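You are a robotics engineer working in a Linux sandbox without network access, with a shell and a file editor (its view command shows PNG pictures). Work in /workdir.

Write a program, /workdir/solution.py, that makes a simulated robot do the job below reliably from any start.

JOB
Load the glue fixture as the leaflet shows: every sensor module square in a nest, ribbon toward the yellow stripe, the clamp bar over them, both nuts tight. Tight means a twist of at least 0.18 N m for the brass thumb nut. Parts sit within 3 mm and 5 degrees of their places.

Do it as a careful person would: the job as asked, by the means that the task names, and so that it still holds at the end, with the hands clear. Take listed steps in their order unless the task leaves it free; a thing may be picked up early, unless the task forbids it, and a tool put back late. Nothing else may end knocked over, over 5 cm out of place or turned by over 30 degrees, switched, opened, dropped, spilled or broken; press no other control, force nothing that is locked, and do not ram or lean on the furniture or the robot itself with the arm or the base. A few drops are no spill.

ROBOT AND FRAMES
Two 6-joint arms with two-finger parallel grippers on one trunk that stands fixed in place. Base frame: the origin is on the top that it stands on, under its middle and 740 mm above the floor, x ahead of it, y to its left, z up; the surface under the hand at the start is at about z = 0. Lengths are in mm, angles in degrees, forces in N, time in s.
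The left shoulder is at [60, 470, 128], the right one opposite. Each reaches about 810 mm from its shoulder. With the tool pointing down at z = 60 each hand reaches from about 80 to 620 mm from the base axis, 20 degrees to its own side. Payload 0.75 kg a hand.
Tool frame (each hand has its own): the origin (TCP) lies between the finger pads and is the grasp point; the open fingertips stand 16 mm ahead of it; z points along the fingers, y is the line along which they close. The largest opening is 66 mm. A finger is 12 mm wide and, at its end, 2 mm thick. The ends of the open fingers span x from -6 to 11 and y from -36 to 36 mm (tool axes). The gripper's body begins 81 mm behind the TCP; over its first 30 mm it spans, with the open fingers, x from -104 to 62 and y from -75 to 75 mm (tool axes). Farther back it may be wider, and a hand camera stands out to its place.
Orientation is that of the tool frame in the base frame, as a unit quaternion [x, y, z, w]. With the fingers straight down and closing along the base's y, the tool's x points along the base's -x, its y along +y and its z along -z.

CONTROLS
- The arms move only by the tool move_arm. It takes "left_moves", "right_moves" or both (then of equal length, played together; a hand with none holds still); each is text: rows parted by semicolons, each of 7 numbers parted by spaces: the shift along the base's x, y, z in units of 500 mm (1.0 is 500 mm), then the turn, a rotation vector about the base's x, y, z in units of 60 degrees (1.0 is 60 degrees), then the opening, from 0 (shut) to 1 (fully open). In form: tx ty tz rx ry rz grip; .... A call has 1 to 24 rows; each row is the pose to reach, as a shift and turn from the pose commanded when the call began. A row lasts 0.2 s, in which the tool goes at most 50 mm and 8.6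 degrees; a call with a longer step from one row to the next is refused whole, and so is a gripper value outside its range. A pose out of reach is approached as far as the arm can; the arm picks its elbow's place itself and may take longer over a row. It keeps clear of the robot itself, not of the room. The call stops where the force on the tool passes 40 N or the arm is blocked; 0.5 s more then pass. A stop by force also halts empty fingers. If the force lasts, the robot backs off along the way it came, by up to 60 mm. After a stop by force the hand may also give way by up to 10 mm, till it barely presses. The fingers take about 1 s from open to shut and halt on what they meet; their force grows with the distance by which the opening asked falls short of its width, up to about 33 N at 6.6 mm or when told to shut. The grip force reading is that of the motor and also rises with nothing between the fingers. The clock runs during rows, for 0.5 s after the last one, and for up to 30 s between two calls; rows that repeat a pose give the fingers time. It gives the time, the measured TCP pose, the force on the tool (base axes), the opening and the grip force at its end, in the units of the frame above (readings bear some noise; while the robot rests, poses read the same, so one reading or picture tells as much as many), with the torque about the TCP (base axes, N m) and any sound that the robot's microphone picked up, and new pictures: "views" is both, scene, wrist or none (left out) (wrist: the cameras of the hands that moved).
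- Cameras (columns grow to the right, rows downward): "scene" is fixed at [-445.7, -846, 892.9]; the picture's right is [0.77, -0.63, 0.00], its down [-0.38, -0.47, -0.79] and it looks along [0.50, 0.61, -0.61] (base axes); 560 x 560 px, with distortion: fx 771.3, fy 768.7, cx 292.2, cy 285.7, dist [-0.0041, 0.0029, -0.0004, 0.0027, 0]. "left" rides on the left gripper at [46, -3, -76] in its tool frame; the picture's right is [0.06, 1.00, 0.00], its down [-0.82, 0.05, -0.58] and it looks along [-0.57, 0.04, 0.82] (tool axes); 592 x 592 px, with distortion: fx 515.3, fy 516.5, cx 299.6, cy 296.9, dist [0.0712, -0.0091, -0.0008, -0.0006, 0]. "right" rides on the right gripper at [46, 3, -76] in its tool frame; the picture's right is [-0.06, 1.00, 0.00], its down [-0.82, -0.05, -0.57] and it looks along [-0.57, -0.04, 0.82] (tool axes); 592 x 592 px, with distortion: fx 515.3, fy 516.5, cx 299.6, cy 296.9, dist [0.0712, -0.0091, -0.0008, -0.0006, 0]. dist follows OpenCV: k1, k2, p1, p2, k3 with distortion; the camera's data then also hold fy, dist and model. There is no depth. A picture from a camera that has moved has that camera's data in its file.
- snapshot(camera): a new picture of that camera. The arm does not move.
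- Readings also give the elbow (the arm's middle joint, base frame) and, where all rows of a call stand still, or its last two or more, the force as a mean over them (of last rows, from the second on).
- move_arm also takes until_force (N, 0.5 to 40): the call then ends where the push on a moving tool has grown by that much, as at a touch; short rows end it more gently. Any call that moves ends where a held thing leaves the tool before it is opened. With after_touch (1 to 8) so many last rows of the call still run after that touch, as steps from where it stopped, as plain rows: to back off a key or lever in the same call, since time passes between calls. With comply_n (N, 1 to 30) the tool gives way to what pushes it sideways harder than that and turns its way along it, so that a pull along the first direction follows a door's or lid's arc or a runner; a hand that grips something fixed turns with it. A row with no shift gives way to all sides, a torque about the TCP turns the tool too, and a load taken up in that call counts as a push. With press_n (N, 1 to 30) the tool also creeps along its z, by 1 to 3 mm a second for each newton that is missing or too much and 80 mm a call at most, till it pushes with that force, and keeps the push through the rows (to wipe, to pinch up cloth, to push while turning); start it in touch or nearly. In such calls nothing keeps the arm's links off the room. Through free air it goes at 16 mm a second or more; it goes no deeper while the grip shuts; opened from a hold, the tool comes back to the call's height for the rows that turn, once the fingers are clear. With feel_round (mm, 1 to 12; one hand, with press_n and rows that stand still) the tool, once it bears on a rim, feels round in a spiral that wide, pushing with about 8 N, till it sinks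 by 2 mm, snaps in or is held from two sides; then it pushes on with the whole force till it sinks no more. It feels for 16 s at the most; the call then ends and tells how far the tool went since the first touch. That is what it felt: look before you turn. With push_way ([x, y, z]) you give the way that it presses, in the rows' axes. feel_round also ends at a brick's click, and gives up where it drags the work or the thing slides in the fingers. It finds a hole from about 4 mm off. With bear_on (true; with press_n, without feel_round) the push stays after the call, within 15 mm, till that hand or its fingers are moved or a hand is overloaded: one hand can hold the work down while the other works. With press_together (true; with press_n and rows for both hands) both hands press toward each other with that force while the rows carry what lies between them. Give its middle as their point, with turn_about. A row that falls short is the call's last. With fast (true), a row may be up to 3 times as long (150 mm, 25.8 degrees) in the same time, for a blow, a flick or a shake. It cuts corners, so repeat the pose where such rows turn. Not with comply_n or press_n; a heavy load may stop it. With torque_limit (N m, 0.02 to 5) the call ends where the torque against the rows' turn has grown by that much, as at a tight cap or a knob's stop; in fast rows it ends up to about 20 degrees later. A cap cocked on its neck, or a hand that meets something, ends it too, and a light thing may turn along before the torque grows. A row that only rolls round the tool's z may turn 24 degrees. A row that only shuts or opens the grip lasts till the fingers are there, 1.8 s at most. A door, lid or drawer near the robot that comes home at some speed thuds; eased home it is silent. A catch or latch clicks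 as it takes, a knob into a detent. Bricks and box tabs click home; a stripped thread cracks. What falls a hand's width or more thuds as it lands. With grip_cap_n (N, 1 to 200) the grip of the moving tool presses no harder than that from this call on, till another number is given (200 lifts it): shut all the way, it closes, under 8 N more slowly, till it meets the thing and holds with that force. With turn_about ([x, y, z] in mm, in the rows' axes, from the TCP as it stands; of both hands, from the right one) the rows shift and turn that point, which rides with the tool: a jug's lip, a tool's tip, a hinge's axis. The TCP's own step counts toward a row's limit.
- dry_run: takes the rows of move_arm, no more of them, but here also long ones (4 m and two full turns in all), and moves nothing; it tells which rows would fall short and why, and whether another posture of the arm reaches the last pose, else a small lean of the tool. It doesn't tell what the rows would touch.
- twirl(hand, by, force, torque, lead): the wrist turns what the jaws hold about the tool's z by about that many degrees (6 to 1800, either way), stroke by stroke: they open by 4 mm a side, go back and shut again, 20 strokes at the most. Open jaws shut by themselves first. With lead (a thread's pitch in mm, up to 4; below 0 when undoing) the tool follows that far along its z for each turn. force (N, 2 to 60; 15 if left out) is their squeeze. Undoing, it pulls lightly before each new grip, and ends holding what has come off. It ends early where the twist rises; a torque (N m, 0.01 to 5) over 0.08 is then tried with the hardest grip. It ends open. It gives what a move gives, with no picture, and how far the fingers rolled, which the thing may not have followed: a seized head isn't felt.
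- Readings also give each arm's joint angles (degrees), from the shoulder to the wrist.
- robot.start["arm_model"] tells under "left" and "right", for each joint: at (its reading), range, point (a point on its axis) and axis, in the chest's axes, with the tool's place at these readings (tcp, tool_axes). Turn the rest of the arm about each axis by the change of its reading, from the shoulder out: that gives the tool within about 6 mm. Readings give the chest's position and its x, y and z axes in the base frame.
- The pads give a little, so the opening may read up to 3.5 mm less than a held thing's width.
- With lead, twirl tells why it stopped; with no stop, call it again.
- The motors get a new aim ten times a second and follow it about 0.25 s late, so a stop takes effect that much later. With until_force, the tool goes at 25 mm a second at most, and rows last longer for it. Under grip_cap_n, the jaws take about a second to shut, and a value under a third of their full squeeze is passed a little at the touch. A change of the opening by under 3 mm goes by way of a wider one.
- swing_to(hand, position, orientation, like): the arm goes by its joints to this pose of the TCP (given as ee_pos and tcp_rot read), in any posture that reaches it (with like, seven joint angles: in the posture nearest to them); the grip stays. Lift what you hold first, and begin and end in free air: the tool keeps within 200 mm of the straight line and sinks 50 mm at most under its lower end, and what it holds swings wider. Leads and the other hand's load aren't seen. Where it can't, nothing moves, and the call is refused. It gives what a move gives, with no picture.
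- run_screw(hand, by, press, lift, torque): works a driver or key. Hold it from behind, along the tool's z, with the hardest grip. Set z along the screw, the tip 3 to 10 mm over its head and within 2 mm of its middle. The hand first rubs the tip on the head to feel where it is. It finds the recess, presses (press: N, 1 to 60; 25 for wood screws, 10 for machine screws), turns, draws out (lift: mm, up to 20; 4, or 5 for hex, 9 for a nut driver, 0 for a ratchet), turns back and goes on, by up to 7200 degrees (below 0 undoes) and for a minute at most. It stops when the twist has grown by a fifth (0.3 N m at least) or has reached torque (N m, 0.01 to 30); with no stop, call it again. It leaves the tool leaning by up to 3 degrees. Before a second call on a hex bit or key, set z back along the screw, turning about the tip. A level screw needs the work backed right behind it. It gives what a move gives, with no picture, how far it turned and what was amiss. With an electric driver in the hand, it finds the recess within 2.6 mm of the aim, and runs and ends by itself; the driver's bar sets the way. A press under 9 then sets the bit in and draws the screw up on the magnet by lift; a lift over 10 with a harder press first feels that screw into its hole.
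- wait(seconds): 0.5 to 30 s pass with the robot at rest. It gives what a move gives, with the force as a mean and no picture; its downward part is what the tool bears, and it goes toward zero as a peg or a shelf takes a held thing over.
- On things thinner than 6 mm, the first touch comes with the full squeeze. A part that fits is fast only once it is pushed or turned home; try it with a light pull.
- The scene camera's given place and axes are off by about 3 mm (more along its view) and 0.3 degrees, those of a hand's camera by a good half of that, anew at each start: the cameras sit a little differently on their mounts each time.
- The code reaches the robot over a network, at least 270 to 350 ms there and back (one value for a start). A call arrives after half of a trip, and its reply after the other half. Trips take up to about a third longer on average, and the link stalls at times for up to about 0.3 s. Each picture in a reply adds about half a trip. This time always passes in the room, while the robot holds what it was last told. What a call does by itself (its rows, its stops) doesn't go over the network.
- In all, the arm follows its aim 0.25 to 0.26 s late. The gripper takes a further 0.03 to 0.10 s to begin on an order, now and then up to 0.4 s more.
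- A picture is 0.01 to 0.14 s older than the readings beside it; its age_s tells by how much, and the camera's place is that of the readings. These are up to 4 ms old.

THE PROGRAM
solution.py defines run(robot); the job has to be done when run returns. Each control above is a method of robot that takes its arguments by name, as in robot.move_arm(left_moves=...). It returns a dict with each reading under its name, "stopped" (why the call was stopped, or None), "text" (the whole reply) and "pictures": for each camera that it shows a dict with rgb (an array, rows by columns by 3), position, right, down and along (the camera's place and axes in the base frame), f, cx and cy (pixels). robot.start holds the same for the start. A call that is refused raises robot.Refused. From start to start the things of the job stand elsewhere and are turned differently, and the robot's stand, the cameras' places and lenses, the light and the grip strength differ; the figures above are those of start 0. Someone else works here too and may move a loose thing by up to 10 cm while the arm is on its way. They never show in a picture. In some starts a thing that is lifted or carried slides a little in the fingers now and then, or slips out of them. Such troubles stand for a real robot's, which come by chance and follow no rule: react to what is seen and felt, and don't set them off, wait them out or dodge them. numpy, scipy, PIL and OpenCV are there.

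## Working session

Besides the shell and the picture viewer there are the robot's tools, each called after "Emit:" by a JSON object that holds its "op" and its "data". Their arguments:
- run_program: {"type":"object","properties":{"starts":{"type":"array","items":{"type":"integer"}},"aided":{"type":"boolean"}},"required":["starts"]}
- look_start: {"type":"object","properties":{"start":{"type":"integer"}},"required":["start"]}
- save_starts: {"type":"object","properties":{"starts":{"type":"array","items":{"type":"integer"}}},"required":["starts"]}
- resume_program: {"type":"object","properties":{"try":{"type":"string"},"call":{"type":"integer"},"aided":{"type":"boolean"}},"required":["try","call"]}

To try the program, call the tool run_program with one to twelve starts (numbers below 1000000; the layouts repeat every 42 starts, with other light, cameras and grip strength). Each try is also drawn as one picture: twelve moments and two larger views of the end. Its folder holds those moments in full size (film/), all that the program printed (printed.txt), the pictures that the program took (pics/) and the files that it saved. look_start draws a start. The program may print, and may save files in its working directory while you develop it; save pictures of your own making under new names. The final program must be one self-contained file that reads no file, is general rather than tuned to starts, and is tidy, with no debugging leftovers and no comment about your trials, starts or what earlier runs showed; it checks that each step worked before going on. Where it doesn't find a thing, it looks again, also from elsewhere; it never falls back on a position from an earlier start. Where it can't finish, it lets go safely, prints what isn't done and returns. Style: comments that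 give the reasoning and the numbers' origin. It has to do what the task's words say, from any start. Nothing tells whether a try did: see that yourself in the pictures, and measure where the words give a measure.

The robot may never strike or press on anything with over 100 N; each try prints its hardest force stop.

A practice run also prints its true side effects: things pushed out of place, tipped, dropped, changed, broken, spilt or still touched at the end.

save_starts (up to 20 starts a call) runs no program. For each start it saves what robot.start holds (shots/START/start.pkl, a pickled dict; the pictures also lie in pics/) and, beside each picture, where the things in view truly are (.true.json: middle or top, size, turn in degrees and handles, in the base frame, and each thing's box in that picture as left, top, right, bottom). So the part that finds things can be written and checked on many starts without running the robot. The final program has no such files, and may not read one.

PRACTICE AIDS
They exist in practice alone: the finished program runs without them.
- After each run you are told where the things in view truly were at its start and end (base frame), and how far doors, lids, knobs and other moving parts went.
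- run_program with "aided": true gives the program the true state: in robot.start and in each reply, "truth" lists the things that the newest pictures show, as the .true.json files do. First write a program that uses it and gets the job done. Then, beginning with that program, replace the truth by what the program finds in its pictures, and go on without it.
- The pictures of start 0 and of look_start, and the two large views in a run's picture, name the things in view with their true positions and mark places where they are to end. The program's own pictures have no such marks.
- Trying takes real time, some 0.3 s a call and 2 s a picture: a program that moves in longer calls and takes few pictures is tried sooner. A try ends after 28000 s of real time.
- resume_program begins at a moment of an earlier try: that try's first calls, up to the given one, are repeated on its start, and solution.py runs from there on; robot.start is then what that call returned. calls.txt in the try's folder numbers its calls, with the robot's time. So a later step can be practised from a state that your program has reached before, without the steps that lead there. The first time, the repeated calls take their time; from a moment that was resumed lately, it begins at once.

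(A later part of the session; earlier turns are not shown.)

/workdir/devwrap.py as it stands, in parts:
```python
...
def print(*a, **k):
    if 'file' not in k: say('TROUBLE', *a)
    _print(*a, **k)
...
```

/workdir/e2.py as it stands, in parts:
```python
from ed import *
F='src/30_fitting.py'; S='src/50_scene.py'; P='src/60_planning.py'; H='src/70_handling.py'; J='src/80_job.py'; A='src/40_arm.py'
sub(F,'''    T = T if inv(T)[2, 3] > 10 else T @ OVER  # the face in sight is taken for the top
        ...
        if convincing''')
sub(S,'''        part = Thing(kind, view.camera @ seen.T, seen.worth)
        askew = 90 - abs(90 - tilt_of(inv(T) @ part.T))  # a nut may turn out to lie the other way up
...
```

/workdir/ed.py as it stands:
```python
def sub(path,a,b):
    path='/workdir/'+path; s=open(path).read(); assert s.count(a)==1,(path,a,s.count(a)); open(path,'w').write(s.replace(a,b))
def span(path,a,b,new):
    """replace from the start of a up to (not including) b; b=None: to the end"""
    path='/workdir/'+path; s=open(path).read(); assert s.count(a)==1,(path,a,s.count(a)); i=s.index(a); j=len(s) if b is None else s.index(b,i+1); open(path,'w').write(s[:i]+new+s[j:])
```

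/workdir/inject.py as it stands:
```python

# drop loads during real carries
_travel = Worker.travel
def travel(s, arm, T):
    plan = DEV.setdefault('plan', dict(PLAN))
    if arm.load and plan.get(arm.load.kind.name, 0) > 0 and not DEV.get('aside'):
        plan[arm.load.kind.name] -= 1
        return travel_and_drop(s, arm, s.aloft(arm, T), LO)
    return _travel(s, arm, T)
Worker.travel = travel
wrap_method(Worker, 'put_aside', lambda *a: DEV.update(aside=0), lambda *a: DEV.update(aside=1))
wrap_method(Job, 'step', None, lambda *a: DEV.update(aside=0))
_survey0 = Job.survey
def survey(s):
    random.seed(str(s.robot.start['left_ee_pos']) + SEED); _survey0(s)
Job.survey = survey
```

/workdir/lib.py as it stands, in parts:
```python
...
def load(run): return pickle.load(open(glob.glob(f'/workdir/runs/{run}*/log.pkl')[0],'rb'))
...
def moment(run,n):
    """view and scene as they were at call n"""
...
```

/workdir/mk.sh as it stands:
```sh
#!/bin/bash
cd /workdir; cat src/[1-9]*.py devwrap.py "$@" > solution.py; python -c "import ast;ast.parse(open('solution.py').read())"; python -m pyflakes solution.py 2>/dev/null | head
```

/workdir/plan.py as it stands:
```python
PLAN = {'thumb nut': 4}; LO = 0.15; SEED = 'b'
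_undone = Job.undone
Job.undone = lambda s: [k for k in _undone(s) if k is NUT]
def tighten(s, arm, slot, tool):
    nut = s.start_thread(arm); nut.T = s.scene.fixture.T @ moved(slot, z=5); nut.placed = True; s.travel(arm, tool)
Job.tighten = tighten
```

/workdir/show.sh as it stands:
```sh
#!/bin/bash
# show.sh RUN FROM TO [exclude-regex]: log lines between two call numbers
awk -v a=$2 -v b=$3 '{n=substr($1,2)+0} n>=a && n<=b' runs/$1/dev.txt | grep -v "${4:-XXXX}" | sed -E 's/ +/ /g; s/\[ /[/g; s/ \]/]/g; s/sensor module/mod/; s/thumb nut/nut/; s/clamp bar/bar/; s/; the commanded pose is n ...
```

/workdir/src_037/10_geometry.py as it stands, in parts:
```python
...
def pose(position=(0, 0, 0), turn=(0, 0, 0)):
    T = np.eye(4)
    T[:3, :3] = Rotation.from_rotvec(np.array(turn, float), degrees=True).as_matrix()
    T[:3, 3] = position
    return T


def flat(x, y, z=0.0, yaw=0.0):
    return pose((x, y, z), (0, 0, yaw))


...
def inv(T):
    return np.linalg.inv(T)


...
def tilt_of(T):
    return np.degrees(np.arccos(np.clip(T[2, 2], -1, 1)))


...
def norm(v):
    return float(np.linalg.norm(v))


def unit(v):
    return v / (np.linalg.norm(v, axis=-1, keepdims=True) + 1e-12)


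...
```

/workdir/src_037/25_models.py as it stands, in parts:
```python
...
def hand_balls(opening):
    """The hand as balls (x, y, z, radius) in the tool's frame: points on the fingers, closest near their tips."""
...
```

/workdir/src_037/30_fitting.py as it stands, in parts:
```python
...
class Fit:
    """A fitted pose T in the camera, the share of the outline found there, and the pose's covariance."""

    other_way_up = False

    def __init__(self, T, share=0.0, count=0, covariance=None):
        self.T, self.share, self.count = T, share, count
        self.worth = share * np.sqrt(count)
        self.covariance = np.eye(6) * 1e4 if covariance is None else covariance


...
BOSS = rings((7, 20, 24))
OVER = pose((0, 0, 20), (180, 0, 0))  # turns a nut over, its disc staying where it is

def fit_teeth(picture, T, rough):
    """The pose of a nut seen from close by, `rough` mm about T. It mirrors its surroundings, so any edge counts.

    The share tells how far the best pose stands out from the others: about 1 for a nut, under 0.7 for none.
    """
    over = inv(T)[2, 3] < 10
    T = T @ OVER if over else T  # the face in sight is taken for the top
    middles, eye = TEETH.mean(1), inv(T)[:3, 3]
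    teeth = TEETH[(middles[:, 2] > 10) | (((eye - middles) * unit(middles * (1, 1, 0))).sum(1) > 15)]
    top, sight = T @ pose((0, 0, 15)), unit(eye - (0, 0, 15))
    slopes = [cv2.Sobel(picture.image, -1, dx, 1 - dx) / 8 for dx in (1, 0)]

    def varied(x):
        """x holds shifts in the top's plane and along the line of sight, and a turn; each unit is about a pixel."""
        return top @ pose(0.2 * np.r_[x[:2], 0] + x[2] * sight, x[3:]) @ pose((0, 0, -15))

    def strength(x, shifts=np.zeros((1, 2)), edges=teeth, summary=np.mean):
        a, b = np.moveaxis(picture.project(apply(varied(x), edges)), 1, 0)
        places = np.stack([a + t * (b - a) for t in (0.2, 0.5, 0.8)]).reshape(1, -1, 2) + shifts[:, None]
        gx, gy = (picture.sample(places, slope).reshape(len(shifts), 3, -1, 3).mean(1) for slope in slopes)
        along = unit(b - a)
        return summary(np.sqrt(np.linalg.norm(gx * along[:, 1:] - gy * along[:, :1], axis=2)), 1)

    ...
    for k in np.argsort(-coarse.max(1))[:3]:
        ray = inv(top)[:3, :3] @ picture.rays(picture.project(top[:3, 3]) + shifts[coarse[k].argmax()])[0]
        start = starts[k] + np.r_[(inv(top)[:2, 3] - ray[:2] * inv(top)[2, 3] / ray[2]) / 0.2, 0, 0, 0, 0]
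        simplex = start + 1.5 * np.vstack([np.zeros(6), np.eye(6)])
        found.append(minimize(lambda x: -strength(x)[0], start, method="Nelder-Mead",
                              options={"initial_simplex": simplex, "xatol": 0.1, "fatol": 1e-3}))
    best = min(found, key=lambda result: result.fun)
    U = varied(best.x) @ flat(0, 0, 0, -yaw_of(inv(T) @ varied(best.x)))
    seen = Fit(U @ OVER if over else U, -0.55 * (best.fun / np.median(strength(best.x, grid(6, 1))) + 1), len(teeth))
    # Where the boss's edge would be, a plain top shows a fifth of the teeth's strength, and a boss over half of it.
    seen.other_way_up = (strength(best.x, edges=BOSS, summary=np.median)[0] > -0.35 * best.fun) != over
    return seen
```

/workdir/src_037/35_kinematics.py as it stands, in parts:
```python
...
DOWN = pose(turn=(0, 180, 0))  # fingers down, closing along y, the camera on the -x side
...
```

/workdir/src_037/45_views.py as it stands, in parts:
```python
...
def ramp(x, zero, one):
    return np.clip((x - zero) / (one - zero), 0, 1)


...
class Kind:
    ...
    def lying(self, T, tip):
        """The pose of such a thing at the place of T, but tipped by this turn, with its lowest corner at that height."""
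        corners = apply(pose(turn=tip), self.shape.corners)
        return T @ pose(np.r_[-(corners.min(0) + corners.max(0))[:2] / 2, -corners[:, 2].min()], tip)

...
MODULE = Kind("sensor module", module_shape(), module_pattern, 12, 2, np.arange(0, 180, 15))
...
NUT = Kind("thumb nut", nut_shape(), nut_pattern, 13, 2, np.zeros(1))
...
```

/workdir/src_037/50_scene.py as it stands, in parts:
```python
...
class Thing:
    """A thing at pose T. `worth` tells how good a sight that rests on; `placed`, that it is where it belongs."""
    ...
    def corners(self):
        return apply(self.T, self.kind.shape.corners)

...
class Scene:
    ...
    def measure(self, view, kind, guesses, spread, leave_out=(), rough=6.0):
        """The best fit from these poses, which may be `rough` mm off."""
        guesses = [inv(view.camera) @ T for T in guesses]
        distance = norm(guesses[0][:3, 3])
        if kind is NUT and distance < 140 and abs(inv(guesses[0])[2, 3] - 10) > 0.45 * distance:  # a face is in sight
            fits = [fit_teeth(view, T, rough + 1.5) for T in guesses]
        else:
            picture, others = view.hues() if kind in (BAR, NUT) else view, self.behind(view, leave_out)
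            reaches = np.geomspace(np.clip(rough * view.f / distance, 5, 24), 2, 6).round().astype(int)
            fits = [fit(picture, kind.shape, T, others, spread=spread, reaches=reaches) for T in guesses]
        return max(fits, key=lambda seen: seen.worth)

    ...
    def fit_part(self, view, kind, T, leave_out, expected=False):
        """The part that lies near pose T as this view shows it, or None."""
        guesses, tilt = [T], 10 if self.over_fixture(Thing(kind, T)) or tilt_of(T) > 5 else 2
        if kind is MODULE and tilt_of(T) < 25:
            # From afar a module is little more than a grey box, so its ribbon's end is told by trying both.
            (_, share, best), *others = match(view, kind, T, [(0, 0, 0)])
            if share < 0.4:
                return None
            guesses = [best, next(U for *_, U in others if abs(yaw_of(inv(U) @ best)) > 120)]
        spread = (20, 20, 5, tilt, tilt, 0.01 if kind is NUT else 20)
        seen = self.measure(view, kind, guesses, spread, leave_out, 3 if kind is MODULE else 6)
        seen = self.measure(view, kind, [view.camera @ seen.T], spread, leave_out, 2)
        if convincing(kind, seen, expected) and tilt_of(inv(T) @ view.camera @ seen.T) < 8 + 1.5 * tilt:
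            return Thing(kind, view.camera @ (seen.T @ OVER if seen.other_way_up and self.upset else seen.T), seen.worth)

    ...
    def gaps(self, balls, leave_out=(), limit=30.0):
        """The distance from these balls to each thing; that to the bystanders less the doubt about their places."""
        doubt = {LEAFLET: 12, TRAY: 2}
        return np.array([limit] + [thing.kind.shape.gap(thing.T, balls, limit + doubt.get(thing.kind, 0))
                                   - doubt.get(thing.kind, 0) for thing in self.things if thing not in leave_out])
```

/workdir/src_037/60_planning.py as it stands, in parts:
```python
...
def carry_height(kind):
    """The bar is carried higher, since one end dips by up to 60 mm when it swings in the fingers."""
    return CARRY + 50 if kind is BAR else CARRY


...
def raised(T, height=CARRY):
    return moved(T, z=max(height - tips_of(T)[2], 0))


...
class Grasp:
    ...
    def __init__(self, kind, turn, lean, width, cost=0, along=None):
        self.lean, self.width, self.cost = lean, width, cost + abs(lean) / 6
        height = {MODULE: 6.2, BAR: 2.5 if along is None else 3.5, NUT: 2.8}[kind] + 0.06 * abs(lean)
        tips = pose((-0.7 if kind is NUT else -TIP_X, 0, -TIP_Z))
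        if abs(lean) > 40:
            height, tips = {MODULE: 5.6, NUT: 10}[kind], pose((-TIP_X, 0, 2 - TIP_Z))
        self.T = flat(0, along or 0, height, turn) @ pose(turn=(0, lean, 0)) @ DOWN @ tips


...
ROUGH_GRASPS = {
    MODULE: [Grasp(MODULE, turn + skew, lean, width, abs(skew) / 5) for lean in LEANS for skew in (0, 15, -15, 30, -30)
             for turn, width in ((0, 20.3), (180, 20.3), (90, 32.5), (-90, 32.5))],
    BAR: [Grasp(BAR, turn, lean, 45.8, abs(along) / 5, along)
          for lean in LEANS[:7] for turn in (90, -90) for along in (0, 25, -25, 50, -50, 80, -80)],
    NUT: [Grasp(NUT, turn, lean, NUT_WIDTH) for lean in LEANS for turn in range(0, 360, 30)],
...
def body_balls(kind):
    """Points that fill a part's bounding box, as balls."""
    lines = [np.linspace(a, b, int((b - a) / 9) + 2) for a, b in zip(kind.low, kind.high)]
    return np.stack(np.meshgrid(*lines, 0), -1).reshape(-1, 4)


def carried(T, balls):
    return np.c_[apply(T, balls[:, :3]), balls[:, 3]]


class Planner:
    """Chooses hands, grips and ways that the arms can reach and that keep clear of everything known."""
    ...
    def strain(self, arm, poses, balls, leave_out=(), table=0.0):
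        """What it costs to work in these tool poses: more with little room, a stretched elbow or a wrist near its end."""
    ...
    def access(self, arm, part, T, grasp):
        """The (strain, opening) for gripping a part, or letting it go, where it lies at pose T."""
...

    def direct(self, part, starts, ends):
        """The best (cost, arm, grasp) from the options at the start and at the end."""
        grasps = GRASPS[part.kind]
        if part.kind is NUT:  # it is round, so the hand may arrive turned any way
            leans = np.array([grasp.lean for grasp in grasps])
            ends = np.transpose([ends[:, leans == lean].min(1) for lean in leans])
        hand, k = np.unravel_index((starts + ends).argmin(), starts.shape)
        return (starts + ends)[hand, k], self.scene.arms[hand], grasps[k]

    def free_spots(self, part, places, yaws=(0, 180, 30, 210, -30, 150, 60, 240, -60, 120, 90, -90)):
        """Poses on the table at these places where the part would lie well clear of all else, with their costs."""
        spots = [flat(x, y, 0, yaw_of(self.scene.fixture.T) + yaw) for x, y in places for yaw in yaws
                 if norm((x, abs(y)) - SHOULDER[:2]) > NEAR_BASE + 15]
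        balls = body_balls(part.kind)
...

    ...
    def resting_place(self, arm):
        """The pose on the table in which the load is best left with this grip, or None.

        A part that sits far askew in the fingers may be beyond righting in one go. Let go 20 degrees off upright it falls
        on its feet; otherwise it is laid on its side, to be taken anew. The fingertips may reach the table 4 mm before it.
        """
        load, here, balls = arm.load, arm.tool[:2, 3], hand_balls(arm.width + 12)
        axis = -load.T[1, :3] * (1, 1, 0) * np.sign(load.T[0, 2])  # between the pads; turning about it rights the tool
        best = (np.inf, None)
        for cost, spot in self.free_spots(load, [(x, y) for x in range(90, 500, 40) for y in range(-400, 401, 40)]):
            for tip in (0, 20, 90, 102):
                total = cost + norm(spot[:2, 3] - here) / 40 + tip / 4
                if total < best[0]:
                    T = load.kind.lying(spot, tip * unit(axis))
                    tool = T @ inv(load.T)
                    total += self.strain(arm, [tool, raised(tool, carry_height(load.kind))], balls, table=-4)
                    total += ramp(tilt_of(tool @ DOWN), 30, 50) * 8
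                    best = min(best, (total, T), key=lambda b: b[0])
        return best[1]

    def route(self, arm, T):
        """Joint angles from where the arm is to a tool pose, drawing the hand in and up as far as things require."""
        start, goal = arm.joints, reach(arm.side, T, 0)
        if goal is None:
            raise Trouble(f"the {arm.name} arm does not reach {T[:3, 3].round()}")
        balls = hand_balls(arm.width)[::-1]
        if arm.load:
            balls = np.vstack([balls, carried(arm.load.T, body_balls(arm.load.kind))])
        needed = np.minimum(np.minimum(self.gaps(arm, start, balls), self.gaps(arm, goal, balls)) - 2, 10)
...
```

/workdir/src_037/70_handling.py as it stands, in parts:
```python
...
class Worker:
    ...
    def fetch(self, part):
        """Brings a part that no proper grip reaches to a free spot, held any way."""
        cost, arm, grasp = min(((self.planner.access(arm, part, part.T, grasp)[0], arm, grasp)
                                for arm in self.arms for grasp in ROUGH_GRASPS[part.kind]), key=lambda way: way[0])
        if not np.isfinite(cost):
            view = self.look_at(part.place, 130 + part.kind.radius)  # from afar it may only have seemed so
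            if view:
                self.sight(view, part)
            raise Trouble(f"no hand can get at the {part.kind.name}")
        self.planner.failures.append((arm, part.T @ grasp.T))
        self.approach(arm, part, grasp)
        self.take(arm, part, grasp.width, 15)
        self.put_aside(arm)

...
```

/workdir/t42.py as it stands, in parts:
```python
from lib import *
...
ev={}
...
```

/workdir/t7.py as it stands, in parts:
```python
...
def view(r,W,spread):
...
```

```bash
cd /workdir && cat > t45.py <<'EOF'
import pickle,numpy as np
R=pickle.load(open('nutfits.pkl','rb'))
for over in (True,False):
    rows=sorted([r for r in R if r[2]==over],key=lambda r:r[3])
    print('over' if over else 'upright',len(rows))
    for r in rows[::(2 if over else 5)]:
        f=lambda a:'%.2f/%3d %4.1f %4.1f %4.1f'%tuple(a[:5])+(' t%.2f %d %4.1f %4.1f %4.1f'%tuple(a[5:]) if a[5] else ' '*23)
        print(r[0][9:],'%3d d%3d el%2d'%(r[1],r[3],r[4]),'| U',f(r[5:15]),'| O',f(r[15:25]))
EOF
python t45.py
```

```text
over 135
34 165 d109 el65 | U 1.00/104 -3.1  4.3 -1.4 t0.60 1 -4.1  4.2  0.9 | O 1.00/104 -3.1  4.3 -1.4 t0.60 0 -4.1  4.2  0.9
34 176 d109 el67 | U 0.90/ 94 -3.6  5.2 -0.6 t0.74 1 -3.1  5.2  0.9 | O 0.90/ 94 -3.6  5.2 -0.6 t0.74 0 -3.1  5.2  0.9
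38 124 d109 el68 | U 0.99/103  3.6  0.7 -0.5 t0.60 1  2.7  0.1  1.8 | O 0.99/103  3.6  0.7 -0.5 t0.60 0  2.7  0.1  1.8
38 176 d112 el68 | U 1.00/104  1.9 -0.3  0.6 t0.58 1  0.9  0.1  3.1 | O 1.00/104  1.9 -0.3  0.6 t0.58 0  0.9  0.1  3.1
40 281 d113 el69 | U 0.99/103  7.0  0.7 -1.1 t0.60 1  6.2  0.2  1.1 | O 0.98/102  7.0  0.7 -1.2 t0.60 0  6.2  0.2  1.1
40 290 d113 el69 | U 1.00/104  7.3  0.6 -0.9 t0.60 1  6.2  0.6  1.2 | O 1.00/104  7.2  0.6 -0.9 t0.60 0  6.2  0.6  1.2
34 270 d113 el68 | U 0.96/100 -4.4  1.7  0.5 t0.76 1 -4.2  1.0  2.1 | O 0.96/100 -4.4  1.7  0.4 t0.76 0 -4.2  1.0  2.1
34 288 d114 el63 | U 1.00/104 -3.9  1.3 -0.3 t0.48 1 -5.1  1.4  2.2 | O 1.00/104 -3.9  1.3 -0.3 t0.48 0 -5.1  1.4  2.2
34 331 d114 el67 | U 0.91/ 95 -5.0  1.9  0.0 t0.70 1 -4.2  2.3  2.1 | O 0.92/ 96 -5.0  1.9  0.0 t0.70 0 -4.2  2.3  2.1
38 158 d114 el63 | U 0.74/ 77  3.7 -0.1  0.9 t0.73 1  4.1  0.1  2.2 | O 0.73/ 76  3.7 -0.1  0.9 t0.73 0  4.1  0.1  2.2
38 135 d115 el64 | U 0.86/ 89  3.1 -0.4  0.1 t0.50 1  5.1 -0.3  4.1 | O 0.86/ 89  3.1 -0.4  0.1 t0.50 0  5.1 -0.3  4.1
38 188 d115 el66 | U 0.90/ 94  2.3 -0.1  1.4 t0.85 1  2.5  0.4  2.7 | O 0.90/ 94  2.3 -0.1  1.4 t0.85 0  2.5  0.4  2.7
34 248 d116 el64 | U 1.00/104 -4.3  1.3 -0.2 t0.57 1 -4.8  2.4  2.5 | O 0.99/103 -4.3  1.3 -0.2 t0.57 0 -4.8  2.4  2.5
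34 237 d116 el64 | U 1.00/104 -4.1  2.0  0.1 t0.52 1 -5.1  2.6  2.6 | O 1.00/104 -4.1  2.0  0.1 t0.52 0 -5.1  2.6  2.6
40 300 d117 el65 | U 0.95/ 99  6.9  0.9 -1.4 t0.53 1  7.5  0.1  1.0 | O 0.95/ 99  6.9  0.9 -1.4 t0.53 0  7.5  0.1  1.0
40 202 d120 el64 | U 0.93/ 97  7.3  1.0 -0.1 t0.78 1  7.6  1.5  1.6 | O 0.93/ 97  7.3  1.0 -0.1 t0.78 0  7.6  1.5  1.6
38  68 d120 el39 | U 0.94/ 92  3.6  0.3 -0.1 t0.75 1  3.7 -0.1  0.5 | O 1.00/ 98  3.6  0.5 -0.5 t0.75 0  3.7 -0.1  0.5
38 166 d122 el25 | U 0.69/ 69  1.1  0.5  3.4 t0.55 1  0.9 -2.7  3.4 | O 1.00/ 96  1.2  1.9  1.4 t0.55 0  0.9 -2.7  3.4
40 253 d122 el25 | U 0.65/ 64  6.0 -3.0 -0.8 t0.57 1  4.6 -5.3 -0.9 | O 1.00/ 92  6.8 -1.5 -2.9 t0.57 0  4.6 -5.3 -0.9
40 170 d123 el81 | U 1.00/ 98  7.3 -0.9 -1.8 t0.96 1  6.8 -1.5  2.0 | O 1.00/ 98  7.3 -0.9 -1.8 t0.96 0  6.8 -1.5  2.0
40 193 d125 el28 | U 0.66/ 62  3.7  0.9  0.9 t0.63 1  1.3  2.2  1.0 | O 1.00/ 92  5.4 -0.1 -1.2 t0.63 0  1.3  2.2  1.0
34 278 d126 el24 | U 0.70/ 73 -1.7  6.8  1.4 t0.57 1 -1.7  5.9  0.1 | O 0.97/ 94 -1.6  5.6 -0.6 t0.57 0 -1.7  5.9  0.1
34 339 d126 el27 | U 0.68/ 69 -3.8 -2.2  1.6 t0.52 1 -3.8 -5.6  2.0 | O 1.00/ 93 -3.7 -0.9 -0.2 t0.52 0 -3.8 -5.6  2.0
40 320 d128 el65 | U 0.93/ 96  7.9  1.3 -0.9 t0.75 1  7.9  1.9  0.7 | O 0.93/ 96  7.9  1.3 -0.9 t0.75 0  7.9  1.9  0.7
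34 174 d154 el74 | U 0.83/ 63 -2.1  3.8  0.7                        | O 0.82/ 62 -2.1  3.8  0.7                       
34 190 d154 el72 | U 0.84/ 64 -3.2  4.6  0.8                        | O 0.84/ 64 -3.2  4.6  0.7                       
38 174 d155 el73 | U 0.89/ 68  2.1 -0.7 -0.0                        | O 0.89/ 68  2.1 -0.7  0.0                       
38 203 d156 el74 | U 0.88/ 67  2.2 -0.3  0.6                        | O 0.89/ 68  2.3 -0.3  0.6                       
34 316 d156 el73 | U 0.89/ 68 -4.9  2.2  0.5                        | O 0.89/ 68 -4.9  2.2  0.5                       
38 133 d157 el71 | U 0.78/ 60  3.3 -0.8  0.4                        | O 0.77/ 59  3.3 -0.8  0.5                       
34 268 d157 el74 | U 0.87/ 66 -4.4  1.9  0.8                        | O 0.87/ 66 -4.4  2.0  0.8                       
34 297 d158 el73 | U 0.86/ 65 -4.8  1.6  0.7                        | O 0.86/ 65 -4.8  1.6  0.7                       
34 246 d158 el73 | U 0.88/ 67 -4.9  2.4 -0.8                        | O 0.88/ 67 -4.9  2.4 -0.8                       
40 270 d160 el74 | U 0.96/ 73  7.6  0.7 -2.2                        | O 0.96/ 73  7.6  0.7 -2.2                       
34 235 d161 el72 | U 0.89/ 68 -4.4  2.5 -0.9                        | O 0.88/ 67 -4.4  2.5 -0.9                       
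40 261 d161 el74 | U 0.93/ 71  7.0  0.3 -2.5                        | O 0.93/ 71  7.0  0.3 -2.5                       
40 243 d162 el72 | U 0.91/ 69  7.2  0.4 -1.6                        | O 0.91/ 69  7.2  0.4 -1.5                       
34 286 d163 el71 | U 0.89/ 68 -5.0  1.7 -0.7                        | O 0.89/ 68 -5.0  1.7 -0.7                       
40 298 d164 el71 | U 0.89/ 68  7.5  0.8 -0.8                        | O 0.89/ 68  7.5  0.8 -0.8                       
40 309 d165 el71 | U 0.87/ 66  7.2  0.5 -0.7                        | O 0.87/ 66  7.2  0.5 -0.7                       
38 211 d174 el32 | U 0.83/ 63 -1.2  1.0 -3.0                        | O 1.00/ 76 -0.8  1.3 -3.7                       
38 195 d175 el62 | U 0.78/ 61 -3.2 -1.1 -4.1                        | O 0.77/ 60 -3.2 -1.0 -4.2                       
38  99 d176 el33 | U 0.82/ 64  5.5  2.3  0.5                        | O 0.99/ 75  5.5  2.2  0.4                       
40 207 d176 el34 | U 0.81/ 61  6.3 -0.6 -0.6                        | O 0.99/ 73  6.7 -0.4 -1.4                       
40 191 d177 el34 | U 0.85/ 63  5.6 -0.0 -0.4                        | O 1.00/ 74  6.0 -0.3 -1.2                       
40 251 d179 el32 | U 0.78/ 58  7.4 -1.1 -1.7                        | O 0.99/ 73  7.8 -0.5 -2.6                       
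40 175 d181 el30 | U 0.71/ 52  7.2 -0.0 -1.0                        | O 1.00/ 73  7.3 -0.3 -1.3                       
40 234 d183 el32 | U 0.81/ 60  7.2  2.0 -1.4                        | O 0.99/ 73  7.2  1.4 -2.2                       
34 313 d304 el61 | U 1.00/ 33 -4.7  1.4  1.1                        | O 1.00/ 33 -4.7  1.4  1.1                       
40 293 d320 el71 | U 0.96/ 50  9.3 -0.6 -5.9                        | O 0.98/ 51  9.3 -0.6 -5.9                       
38 151 d320 el87 | U 1.00/ 48  3.3  0.7  2.1                        | O 1.00/ 48  3.4  0.7  2.1                       
38 105 d321 el88 | U 1.00/ 48  5.9  2.3  3.4                        | O 1.00/ 48  5.9  2.3  3.5                       
40 257 d321 el71 | U 0.96/ 50  9.5 -1.0 -5.8                        | O 0.96/ 50  9.5 -1.0 -5.8                       
40 304 d322 el71 | U 0.96/ 50  9.3 -0.6 -5.5                        | O 0.98/ 51  9.3 -0.7 -5.6                       
38 128 d322 el87 | U 1.00/ 48  3.8  0.8  0.8                        | O 1.00/ 48  3.8  0.8  0.8                       
40 284 d322 el71 | U 1.00/ 52  9.7 -0.9 -6.0                        | O 1.00/ 52  9.7 -0.9 -6.1                       
40 212 d322 el71 | U 0.98/ 51  9.1 -0.7 -6.8                        | O 0.98/ 51  9.2 -0.8 -6.8                       
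38 140 d322 el87 | U 1.00/ 48  3.0  0.7  1.0                        | O 1.00/ 48  3.0  0.7  1.0                       
40 196 d322 el71 | U 0.94/ 49  9.2 -1.0 -5.7                        | O 0.94/ 49  9.2 -1.0 -5.7                       
34 241 d323 el70 | U 1.00/ 52 -3.8 -0.1 -3.3                        | O 1.00/ 52 -3.8 -0.1 -3.3                       
34 219 d323 el70 | U 1.00/ 52 -2.7  1.7 -2.2                        | O 1.00/ 52 -2.7  1.7 -2.2                       
40 180 d323 el71 | U 0.96/ 50  9.5 -2.0 -5.9                        | O 0.96/ 50  9.5 -2.0 -5.9                       
34 292 d324 el71 | U 1.00/ 52 -4.4 -0.4 -2.9                        | O 1.00/ 52 -4.4 -0.3 -2.8                       
38 169 d325 el88 | U 1.00/ 48  5.1  1.1  5.1                        | O 1.00/ 48  5.1  1.1  5.1                       
34 111 d349 el61 | U 1.00/ 52  0.0  2.1 -6.7                        | O 1.00/ 52  0.0  2.1 -6.7                       
34 180 d352 el49 | U 1.00/ 42 -0.3  8.1 -4.7                        | O 1.00/ 49 -0.6  7.7 -4.0                       
34 187 d352 el49 | U 1.00/ 44 -1.0  7.1 -3.5                        | O 1.00/ 49 -1.3  6.7 -2.8                       
34 132 d406 el53 | U 1.00/ 35  3.2  6.8 -5.4                        | O 1.00/ 35  3.2  6.8 -5.5                       
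upright 151
38 333 d102 el65 | U 0.54/ 57  4.7 -0.2 -11.8 t0.82 0 -0.7  0.2 -2.8 | O 0.55/ 58  5.1 -0.2 -12.3 t0.82 1 -0.7  0.2 -2.8
34  94 d112 el69 | U 0.95/ 99 -4.7  3.7 -3.5 t1.23 0 -4.7  3.7 -3.1 | O 0.96/100 -4.7  3.7 -3.5 t1.23 1 -4.7  3.7 -3.1
38 306 d113 el76 | U 0.84/ 84 -1.3  0.1 -5.0 t1.03 0 -0.9  1.0 -2.5 | O 0.84/ 84 -1.3  0.2 -4.9 t1.03 1 -0.9  1.0 -2.5
25 302 d115 el68 | U 1.00/104  4.9  1.3 -1.2 t1.18 0  4.8  1.1 -0.4 | O 1.00/104  4.9  1.3 -1.2 t1.18 1  4.8  1.1 -0.4
39  97 d117 el64 | U 1.00/104 -4.0  1.8 -1.5 t1.00 0 -4.4  1.6 -0.2 | O 1.00/104 -4.0  1.8 -1.5 t1.00 1 -4.4  1.6 -0.2
39 119 d118 el66 | U 1.00/104 -1.7  2.3 -1.1 t0.90 0 -2.0  2.3 -0.1 | O 1.00/104 -1.7  2.3 -1.1 t0.90 1 -2.0  2.3 -0.1
41 146 d118 el64 | U 0.96/100  2.0  2.0 -2.5 t1.25 0  2.1  2.1 -2.0 | O 0.96/100  2.0  2.0 -2.5 t1.25 1  2.1  2.1 -2.0
35 110 d120 el65 | U 0.97/101 -5.3 -1.0 -1.4 t0.90 0 -5.8 -0.8  0.2 | O 0.96/100 -5.3 -1.0 -1.3 t0.90 1 -5.8 -0.8  0.2
25 300 d154 el75 | U 0.95/ 72  5.3  1.2 -2.4                        | O 0.95/ 72  5.3  1.2 -2.4                       
41 210 d156 el74 | U 0.93/ 71  1.1  1.1  1.2                        | O 0.93/ 71  1.1  1.1  1.2                       
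25 362 d156 el74 | U 0.93/ 71  2.2 -1.6 -1.0                        | O 0.93/ 71  2.2 -1.6 -1.0                       
38 360 d157 el70 | U 0.92/ 72 -3.8 -1.0 -5.8                        | O 0.92/ 72 -3.8 -1.0 -5.8                       
35 229 d158 el69 | U 0.95/ 74 -10.3 -5.0 -2.8                        | O 0.94/ 73 -10.3 -5.0 -2.8                       
41 121 d159 el74 | U 0.95/ 72  2.3  2.3 -3.3                        | O 0.95/ 72  2.3  2.3 -3.3                       
35 133 d161 el71 | U 0.91/ 69 -4.9 -2.6 -2.7                        | O 0.91/ 69 -4.9 -2.6 -2.7                       
35 108 d164 el63 | U 0.95/ 74 -6.5 -1.9 -1.9                        | O 0.95/ 74 -6.5 -1.9 -1.9                       
38 333 d178 el31 | U 0.93/ 71 -1.4 -0.7 -3.4                        | O 0.82/ 62 -1.6 -0.7 -3.3                       
38 273 d207 el46 | U 1.00/ 61 -0.5 -0.3 -4.6                        | O 1.00/ 68 -0.7 -0.3 -4.3                       
40  61 d265 el61 | U 0.96/ 47  7.6 -1.9 -2.2                        | O 0.96/ 47  7.6 -1.9 -2.2                       
34 114 d277 el74 | U 0.79/ 41 -1.6  3.2 -3.2                        | O 0.79/ 41 -1.6  3.2 -3.3                       
25 153 d308 el66 | U 0.92/ 48  2.7  0.3 -1.6                        | O 0.92/ 48  2.7  0.3 -1.6                       
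41 109 d314 el73 | U 0.80/ 40  3.2  5.8 -5.5                        | O 0.80/ 40  3.2  5.8 -5.5                       
35 174 d326 el82 | U 1.00/ 50 -2.9 -3.0  1.7                        | O 1.00/ 50 -2.9 -3.0  1.7                       
38 325 d338 el71 | U 0.78/ 32  4.0  0.0 -7.9                        | O 0.78/ 32  4.0  0.0 -7.9                       
38 105 d339 el71 | U 0.81/ 42  4.6  3.0 -1.7                        | O 0.81/ 42  4.6  3.0 -1.7                       
38 169 d343 el71 | U 0.87/ 45  2.7  2.2 -0.2                        | O 0.87/ 45  2.7  2.2 -0.2                       
34  88 d359 el48 | U 1.00/ 45 -1.8  6.0 -4.1                        | O 1.00/ 51 -2.3  5.5 -3.3                       
35  31 d383 el57 | U 0.00/  0 -0.0  0.0 -0.0                        | O 0.00/  0 -0.0 -0.0 -0.0                       
34  35 d396 el50 | U 1.00/ 38 -2.6  3.7 -5.1                        | O 1.00/ 42 -2.9  3.4 -4.4                       
38 292 d406 el49 | U 1.00/ 36  1.1 -1.7 -2.0                        | O 1.00/ 42  1.0 -1.1 -1.2                       
40  57 d416 el70 | U 1.00/ 39  7.0 -0.9 -5.2                        | O 1.00/ 39  7.0 -0.9 -5.2                       
```

```bash
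cd /workdir && python t42.py 037_start39 50 200; python t42.py 037_start25 170 320
```

```text
53       true [((71, -178, 8), 0), ((138, -164, 8), 0)]
58 FETCH [ 137.6 -153.7 14. 97.3 67.4 -74.3]
60 TROUBLE the right arm was stopped (out of reach)
63 FETCH [ 137.6 -153.7 14. 97.3 67.4 -74.3]
67 TROUBLE lies otherwise than it seemed
70 PICK right [ 134.4 -161.8 -0.8 0. 0. 89.2] lean 0 width 25.5
81 opening 0 -> 24.6
83       true [((138, -164, 19), 0)]
83 INSERT [ 0. 118. 36. 0. 0. -150.] q [ 76.5 4.8 125.1 0.3 49.7 -72.7]
86 DROP at [-64.2 30.1 69.4]
86 TROUBLE dropped on purpose
90       true [((182, -48, 8), 0)]
92 PICK left [180.5 -45. -9.2 0.8 -0.8 0. ] lean 0 width 25.5
102 opening 0 -> 24.2
104       true [((181, -46, 19), 1)]
104 INSERT [ 0. 118. 36. 0. 0. -60.] q [77. 41.5 65.2 -0.3 73.9 76.9]
107 DROP at [-18.3 80.9 69.1]
107 TROUBLE dropped on purpose
111       true [((136, -18, 8), 0)]
114 PICK left [134.3 -16.5 -0.5 -0.3 -0.1 0. ] lean 0 width 25.5
125 opening 0 -> 24.4
127       true [((137, -16, 19), 0)]
127 INSERT [ 0. 118. 36. 0. -0. -120.] q [81.3 33.3 79.7 -0.3 67. 81.4]
128 TROUBLE has slipped in the fingers
129 TROUBLE the left arm was stopped (stopped in row 1 (left hand): the he
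133       true [((124, -38, 10), 37)]
136 PICK left [120.7 -39. -6.3 -0. 0.7 -0. ] lean 0 width 25.5
141 TROUBLE is not where it was
147 PICK left [121. -34.4 -3.3 0.1 0.4 -0. ] lean 0 width 25.5
152 TROUBLE lies otherwise than it seemed
156 PICK left [127.6 -34.4 3.2 -51.6 -18.1 158.1] lean 12 width 25.5
167 opening 0 -> 24.9
169       true [((122, -37, 22), 37)]
169 SET DOWN [120. -0. 0. 0. 0. 149.1]
170 TROUBLE has slipped in the fingers
171 TROUBLE the left arm was stopped (stopped in row 1 (left hand): the he
176       true [((125, -36, 8), 0)]
178 PICK right [ 129.3 -27. -5. 53.2 20.2 -139.4] lean 12 width 25.5
182 TROUBLE lies otherwise than it seemed
185 PICK left [ 120. -37.5 3. -0. -0. -153.2] lean 0 width 25.5
199 opening 0 -> 24.8
173       true [((448, -449, 8), 0), ((185, 15, 25), 90)]
176 FETCH [187.1 7.4 22.2 -53.9 76.8 54.7]
178 TROUBLE no hand can get at the thumb nut
180 FETCH [186.7 7.9 25.2 -54.5 77.2 54.8]
185 TROUBLE lies otherwise than it seemed
189 FETCH [193. 29.2 26.4 82.9 58.2 -84.1]
194 TROUBLE lies otherwise than it seemed
198 FETCH [186.5 8.1 25.8 -54.3 76.2 55.5]
203 TROUBLE the left arm cannot go straight to [179. 42. 56.]
207 FETCH [186.8 10.4 26.1 -55.5 78.8 54. ]
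222 opening 0 -> 24.0
222 SET DOWN [ 95. 47.7 12.8 94.7 25.4 -69.4]
226       true [((90, 40, 69), 90)]
228       true [((86, 40, 28), 91)]
235       true [((86, 40, 13), 90)]
236 FETCH [ 94.3 47.3 13.7 94.2 24.9 -69.9]
247 opening 0 -> 24.1
247 SET DOWN [81.9 44.3 12.8 65.1 63.3 23.4]
250       true [((82, 41, 67), 90)]
252       true [((81, 39, 25), 89)]
259       true [((80, 40, 13), 90)]
259 TROUBLE lies otherwise than it seemed
262 FETCH [ 98.1 34.7 14.4 -93.3 -24.8 68.4]
266 TROUBLE lies otherwise than it seemed
270 FETCH [ 77.4 45.8 14.3 23.3 87. -23.7]
283 opening 0 -> 24.5
283 SET DOWN [ 92.9 38.3 2.4 -26. 7.3 147.9]
287       true [((85, 40, 68), 19)]
289       true [((84, 38, 22), 19)]
296       true [((88, 39, 8), 0)]
297 PICK left [ 96. 41.1 -0.3 0. 0. 149.2] lean 0 width 25.5
310 opening 0 -> 25.0
312       true [((88, 39, 18), 0)]
312 INSERT [ 0. 118. 36. 0. -0. -30.] q [ 85.5 22.9 97.4 0.1 59.6 144.4]
315 DROP at [-65.1 124.9 68.8]
315 TROUBLE dropped on purpose
320       true [((138, 25, 8), 0)]
```

```bash
cd /workdir && ./show.sh 037_start39 116 131; ./show.sh 037_start39 158 173;  ./show.sh 037_start39 56 62
```

```text
[117 326s] fixture 0.90/734 [0.3 0.5 -0.8 -0.1 0.1 0.1]
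[117 326s] nut 0.92/71 moved [0.5 0.3 -1.6 -0.2 -0. 0.] at [-123.1 31.7 -2.1 -0.5 -0.2 0.9] true [-124. 32. 0.5] yaw 12 tilt 0
[117 326s] nut 0.92/71 moved [0. -0. -0.1 -0.1 -0. 0.] at [-123. 31.7 -2.2 -0.6 -0.2 0.9] true [-124. 32. 0.5] yaw 12 tilt 0
[119 329s] fixture 0.85/399 [-0.5 0.1 1.1 -0.4 -0.5 -0.5]
[119 329s] nut 0.90/126 moved [-0.6 -0.1 2.2 -0. 1. -0.] at [-123.8 31.9 0. -0. 1. 0.9] true [-124. 32. 0.5] yaw 12 tilt 0
[119 329s] nut 0.91/127 moved [0. 0. -0. 0.1 0. -0.] at [-123.8 31.9 -0. 0. 1. 0.9] true [-124. 32. 0.5] yaw 12 tilt 0
[120 332s] slow [-1.1 -1.2 2. -0.6 0.1 -0.1]
[121 334s] slow [-0. 0.4 -1.2 -0. 0.1 0.2]
[122 336s] slow [0.1 -0.1 -0.2 0.1 0. 0.1]
[122 336s] nudge from [0.1 0.3 -0.5 0.1 0.1 0.3]
[124 339s] settled [0.3 0. 1. 0.2 0. 0.1]
[125 340s] opening 0 -> 24.4
[127 343s] nut 1.11/127 moved [0.7 -0. -0.6 -0.2 0.6 0.] at [-122.6 33.9 10.6 0.1 0.5 0.9] true [-123. 34. 11.5] yaw 13 tilt 0
[127 343s] fixture 0.99/216 [2.1 0.2 0. -0. -1.8 0.]
[127 343s] INSERT [0. 118. 36. 0. -0. -120.] q [81.3 33.3 79.7 -0.3 67. 81.4]
[128 346s] TROUBLE Trying anew: the nut has slipped in the fingers
[129 347s] move_arm stopped: stopped in row 1 (left hand): the held thing left the tool
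[129 347s] TROUBLE Trying anew: the left arm was stopped (stopped in row 1 (left hand): the held thing left the tool)
[131 349s] opening 12 -> 12.0
[131 349s] SEARCH [array([132. , -13.9, 66.7])]
[159 444s] fixture 0.82/498 [-0.3 0.2 -1.2 0.1 0.2 -0.]
[159 444s] nut 1.00/72 moved [-0.4 0.2 -2. -0.7 0. 0.] at [-128.8 14. 1.8 -51.9 -19.5 158.9] true [-136. 12. 2.5] yaw 86 tilt 37
[159 444s] nut 1.00/72 moved [-0.1 -0.1 -0.1 -0.6 0.4 -0.] at [-128.6 14.1 1.8 -52.6 -20.3 158.7] true [-136. 12. 2.5] yaw 86 tilt 37
[161 447s] fixture 0.79/363 [1.2 0.1 -0.3 0.1 -0.2 -0.1]
[161 447s] nut 1.40/112 moved [0.6 0.5 3.2 2.1 -2.1 0.] at [-131.2 13.2 3.8 -49.3 -17.7 159.8] true [-136. 12. 2.5] yaw 86 tilt 37
[161 447s] nut 1.41/112 moved [-0. 0. -0. 0.1 -0. 0.] at [-131.1 13.2 3.8 -49.2 -17.5 159.8] true [-136. 12. 2.5] yaw 86 tilt 37
[162 451s] slow [0.5 0.9 0.1 -0.2 0.4 -0.4]
[163 454s] slow [-0.5 -1.2 1. 0. -0.2 0.4]
[164 456s] slow [-0.3 0. -0.6 -0.1 -0. 0.]
[164 456s] nudge from [-0.8 -1.2 -0.9 -0. -0.2 0.4]
[166 459s] settled [-0.5 -0.7 -0.8 0.3 -0.2 0.]
[167 461s] opening 0 -> 24.9
[169 464s] nut 1.21/112 moved [-0.3 -0.4 0.2 -2. 1.4 0.] at [-132.1 14.6 16.1 -51.4 -19.9 159.5] true [-138. 13. 14.5] yaw 86 tilt 37
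[169 464s] fixture 0.77/267 [0.5 0.5 -0.1 0.1 0.1 -0.1]
[169 464s] SET DOWN [120. -0. 0. 0. 0. 149.1]
[170 466s] TROUBLE Trying anew: the nut has slipped in the fingers
[171 467s] move_arm stopped: stopped in row 1 (left hand): the held thing left the tool
[171 467s] TROUBLE Trying anew: the left arm was stopped (stopped in row 1 (left hand): the held thing left the tool)
[173 470s] opening 12 -> 12.0
[173 470s] SEARCH [array([120.2, -35.3, 65.9])]
[56 176s] fixture 1.00/895 [-0.5 1.6 -0.3 0.4 -0.2 -0.]
[56 176s] nut 0.68/23 moved [-0.2 0.1 -1.1 -0. 0. -0.] at [-122.2 -114.6 -1.1 -0. 0. 0.7] true [-122. -114. 0.5] yaw 125 tilt 0
[56 176s] nut 0.69/24 moved [-0.1 -0.3 -0.8 -0. -0. -0.] at [-122.3 -114.8 -1.9 -0.1 -0. 0.7] true [-122. -114. 0.5] yaw 125 tilt 0
[56 176s] nut 0.68/23 moved [-0.2 0.1 -1.1 -0. 0. -0.] at [-122.2 -114.6 -1.1 -0. 0. 0.7] true [-122. -114. 0.5] yaw 125 tilt 0
[56 176s] nut 0.69/24 moved [-0.1 -0.3 -0.8 -0. -0. -0.] at [-122.3 -114.8 -1.9 -0.1 -0. 0.7] true [-122. -114. 0.5] yaw 125 tilt 0
[56 176s] nut 0.91/31 moved [0.3 -0.5 -2.7 2.7 6.1 0.] at [-128.6 -118.2 2.3 -9.8 45.6 28.1] true [-122. -114. 0.5] yaw 125 tilt 0
[56 176s] nut 0.91/30 moved [0.7 -0.9 -1.9 -1.1 2. -0.] at [-129. -119.4 0.5 -11.4 47.3 28.4] true [-122. -114. 0.5] yaw 125 tilt 0
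[56 176s] nut 0.82/28 moved [-1.1 -0.1 0.3 0.4 9.1 -0.] at [-118.8 -104.9 13.9 91.2 64.4 -77.9] true [-122. -114. 0.5] yaw 125 tilt 0
[56 176s] nut 1.00/32 moved [-0.2 0.1 0.6 0.3 6.3 -0.] at [-118.9 -105.5 14. 96.7 67.9 -73.9] true [-122. -114. 0.5] yaw 125 tilt 0
[56 176s] REVIEW
[58 186s] fixture 0.96/1122 [0.3 -1.9 -0.3 -0.3 -0. 0.]
[58 186s] FETCH nut [137.6 -153.7 14. 97.3 67.4 -74.3]
[60 194s] TROUBLE Trying anew: the right arm was stopped (out of reach)
[60 194s] REVIEW
```

```bash
cd /workdir && cat > e3.py <<'EOF'
from ed import *
sub('src/30_fitting.py','''    other_way_up = False

    def __init__(self, T, share''','''    def __init__(self, T, share''')
sub('src/30_fitting.py','''def fit_teeth(picture, T, rough):
    """The pose of a nut seen from close by, `rough` mm about T. It mirrors its surroundings, so any edge counts.

    The share tells how far the best pose stands out from the others: about 1 for a nut, under 0.7 for none.
    """
    over = inv(T)[2, 3] < 10
    T = T @ OVER if over else T  # the face in sight is taken for the top
''','''def shows_top(T):
    """Whether a nut at pose T in the camera is near enough for its teeth to show, and turns its top that way."""
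    return norm(T[:3, 3]) < 140 and inv(T)[2, 3] - 10 > 0.45 * norm(T[:3, 3])


def fit_teeth(picture, T, rough):
    """The pose of a nut seen from close by, `rough` mm about T. It mirrors its surroundings, so any edge counts.

    The share tells how far the best pose stands out from the others: about 1 for a nut, under 0.7 for none.
    """
''')
sub('src/30_fitting.py','''    seen = Fit(U @ OVER if over else U, -0.55''','''    seen = Fit(U, -0.55''')
sub('src/30_fitting.py','''    seen.other_way_up = (strength(best.x, edges=BOSS, summary=np.median)[0] > -0.35 * best.fun) != over
''','''    seen.shows_boss = strength(best.x, edges=BOSS, summary=np.median)[0] > -0.35 * best.fun
''')
sub('src/50_scene.py','''        if kind is NUT and distance < 140 and abs(inv(guesses[0])[2, 3] - 10) > 0.45 * distance:  # a face is in sight
''','''        if kind is NUT and shows_top(guesses[0]):
''')
sub('src/50_scene.py','''        guesses, tilt = [T], 10 if''','''        if kind is NUT and self.upset:  # only a close look tells which of its faces is up
            for U in filter(shows_top, (inv(view.camera) @ T, inv(view.camera) @ T @ OVER)):
                T = view.camera @ (U @ OVER if fit_teeth(view, U, 7.5).shows_boss else U)
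        guesses, tilt = [T], 10 if''')
sub('src/50_scene.py','''Thing(kind, view.camera @ (seen.T @ OVER if seen.other_way_up and self.upset else seen.T), seen.worth)''','''Thing(kind, view.camera @ seen.T, seen.worth)''')
sub('src/60_planning.py','''        self.lean, self.width, self.cost = lean, width, cost + abs(lean) / 6
''','''        self.lean, self.width = lean, width
        self.cost = cost + abs(lean) / 6 + 40 * (abs(lean) > 80)  # such a grip cannot set it on its feet
''')
span('src/60_planning.py','''        A part that sits far askew in the fingers may be''','''    def route(''','''        A part that sits far askew in the fingers may be beyond righting in one go. Let go 30 degrees off upright it falls
        on its feet; otherwise it is laid on its side, to be taken anew. The fingertips may reach the table 4 mm before it.
        """
        load, here, balls = arm.load, arm.tool[:2, 3], hand_balls(arm.width + 12)
        axis = unit(-load.T[1, :3] * (1, 1, 0) * np.sign(load.T[0, 2]))  # between the pads; turning about it rights the tool
        spots = self.free_spots(load, [(x, y) for x in range(90, 500, 40) for y in range(-400, 401, 40)])
        spots = sorted(((cost + norm(T[:2, 3] - here) / 40, T) for cost, T in spots), key=lambda spot: spot[0])
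        best = (np.inf, None)
        for tip in (0, 20, 30, 90, 102):
            for cost, spot in spots:
                total = cost + tip / 4
                if total < best[0]:
                    T = load.kind.lying(spot, tip * axis)
                    tool = T @ inv(load.T)
                    total += self.strain(arm, [tool, raised(tool, carry_height(load.kind))], balls, table=-4)
                    total += ramp(tilt_of(tool @ DOWN), 30, 50) * 8
                    if tip > 45 and total < best[0]:  # the next grip has to be a better one
                        total += np.clip(self.rough_grip(load, load.kind.lying(spot, 90 * axis))[0] - 12, 0, 20)
                    best = min(best, (total, T), key=lambda b: b[0])
        return best[1]

''')
sub('src/60_planning.py','''    def direct(self, part, starts, ends):''','''    def rough_grip(self, part, T):
        """The best (cost, arm, grasp) for merely lifting a part from pose T."""
        return min(((self.access(arm, part, T, grasp)[0], arm, grasp)
                    for arm in self.scene.arms for grasp in ROUGH_GRASPS[part.kind]), key=lambda way: way[0])

    def direct(self, part, starts, ends):''')
sub('src/70_handling.py','''        cost, arm, grasp = min(((self.planner.access(arm, part, part.T, grasp)[0], arm, grasp)
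                                for arm in self.arms for grasp in ROUGH_GRASPS[part.kind]), key=lambda way: way[0])
''','''        cost, arm, grasp = self.planner.rough_grip(part, part.T)
''')
EOF
python e3.py && cat > t46.py <<'EOF'
from lib import *
# planning of nut / module righting, offline
V,S=moment('037_start40',140)
class A:
    def __init__(s,name): s.name=name; s.side=1 if name=='left' else -1; s.load=None; s.width=24
    def allowed(s,T): return True
S.arms=[A('left'),A('right')]; P=Planner(S)
S.things=[t for t in S.things if t.kind not in (NUT,)]
rng=np.random.default_rng(0)
for kind in (NUT,MODULE):
  for k in range(8):
    x,y=rng.uniform(100,420),rng.uniform(-250,250)
    T=kind.lying(flat(x,y,0,rng.uniform(0,360)),(0,180,0) if k%2 else (90,0,0))
    part=Thing(kind,T)
    if S.gaps(carried(T,body_balls(kind))).min()<10: continue
    out=[]; t0=time.time()
    for step in range(4):
        cost,arm,g=P.rough_grip(part,part.T)
        if not np.isfinite(cost): out.append('none'); break
        arm.tool=part.T@g.T; arm.load=Thing(kind,inv(g.T)); arm.width=g.width
        U=P.resting_place(arm)
        if U is None: out.append('lean %d nospot'%g.lean); break
        out.append('%s lean %d c%.0f -> tilt %d at %s tool %d'%(arm.name,g.lean,cost,tilt_of(U),U[:2,3].round(),tilt_of(U@g.T@DOWN)))
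        if tilt_of(U)<45: break
        a=np.cross((0,0,1),U[:3,2]); U[:3,:3]=pose(turn=unit(a)*(90-tilt_of(U)))[:3,:3]@U[:3,:3]; U[2,3]-=Thing(kind,U).corners[:,2].min(); part.T=U
    print(kind.name,'tilt',round(tilt_of(T)),int(x),int(y),out,'%.0fs'%(time.time()-t0))
EOF
python t46.py
```

```text
thumb nut tilt 90 303 -115 ['right lean 48 c4 -> tilt 19 at [ 290. -163.] tool 28'] 1s
thumb nut tilt 180 105 156 ['left lean 138 c32 -> tilt 101 at [ 82. 160.] tool 36', 'left lean 48 c4 -> tilt 19 at [ 87. 160.] tool 28'] 3s
thumb nut tilt 180 399 157 ['left lean 138 c32 -> tilt 101 at [405. 152.] tool 36', 'left lean 60 c6 -> tilt 29 at [407. 156.] tool 30'] 3s
thumb nut tilt 180 156 181 ['left lean 138 c32 -> tilt 101 at [122. 160.] tool 36', 'left lean 48 c4 -> tilt 19 at [127. 160.] tool 28'] 3s
thumb nut tilt 180 139 85 ['left lean 138 c32 -> tilt 101 at [130.  72.] tool 36', 'left lean 48 c4 -> tilt 19 at [130.  77.] tool 28'] 3s
sensor module tilt 180 413 92 ['left lean 138 c32 -> tilt 101 at [404. 130.] tool 36', 'left lean -75 c9 -> tilt 29 at [408. 123.] tool 45'] 2s
sensor module tilt 180 384 -136 ['right lean 138 c32 -> tilt 101 at [ 359. -166.] tool 36', 'right lean -75 c6 -> tilt 29 at [ 367. -162.] tool 45'] 4s
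```

```bash
cd /workdir && ./mk.sh dropper.py inject.py plan.py
```

```text
(no output)
```

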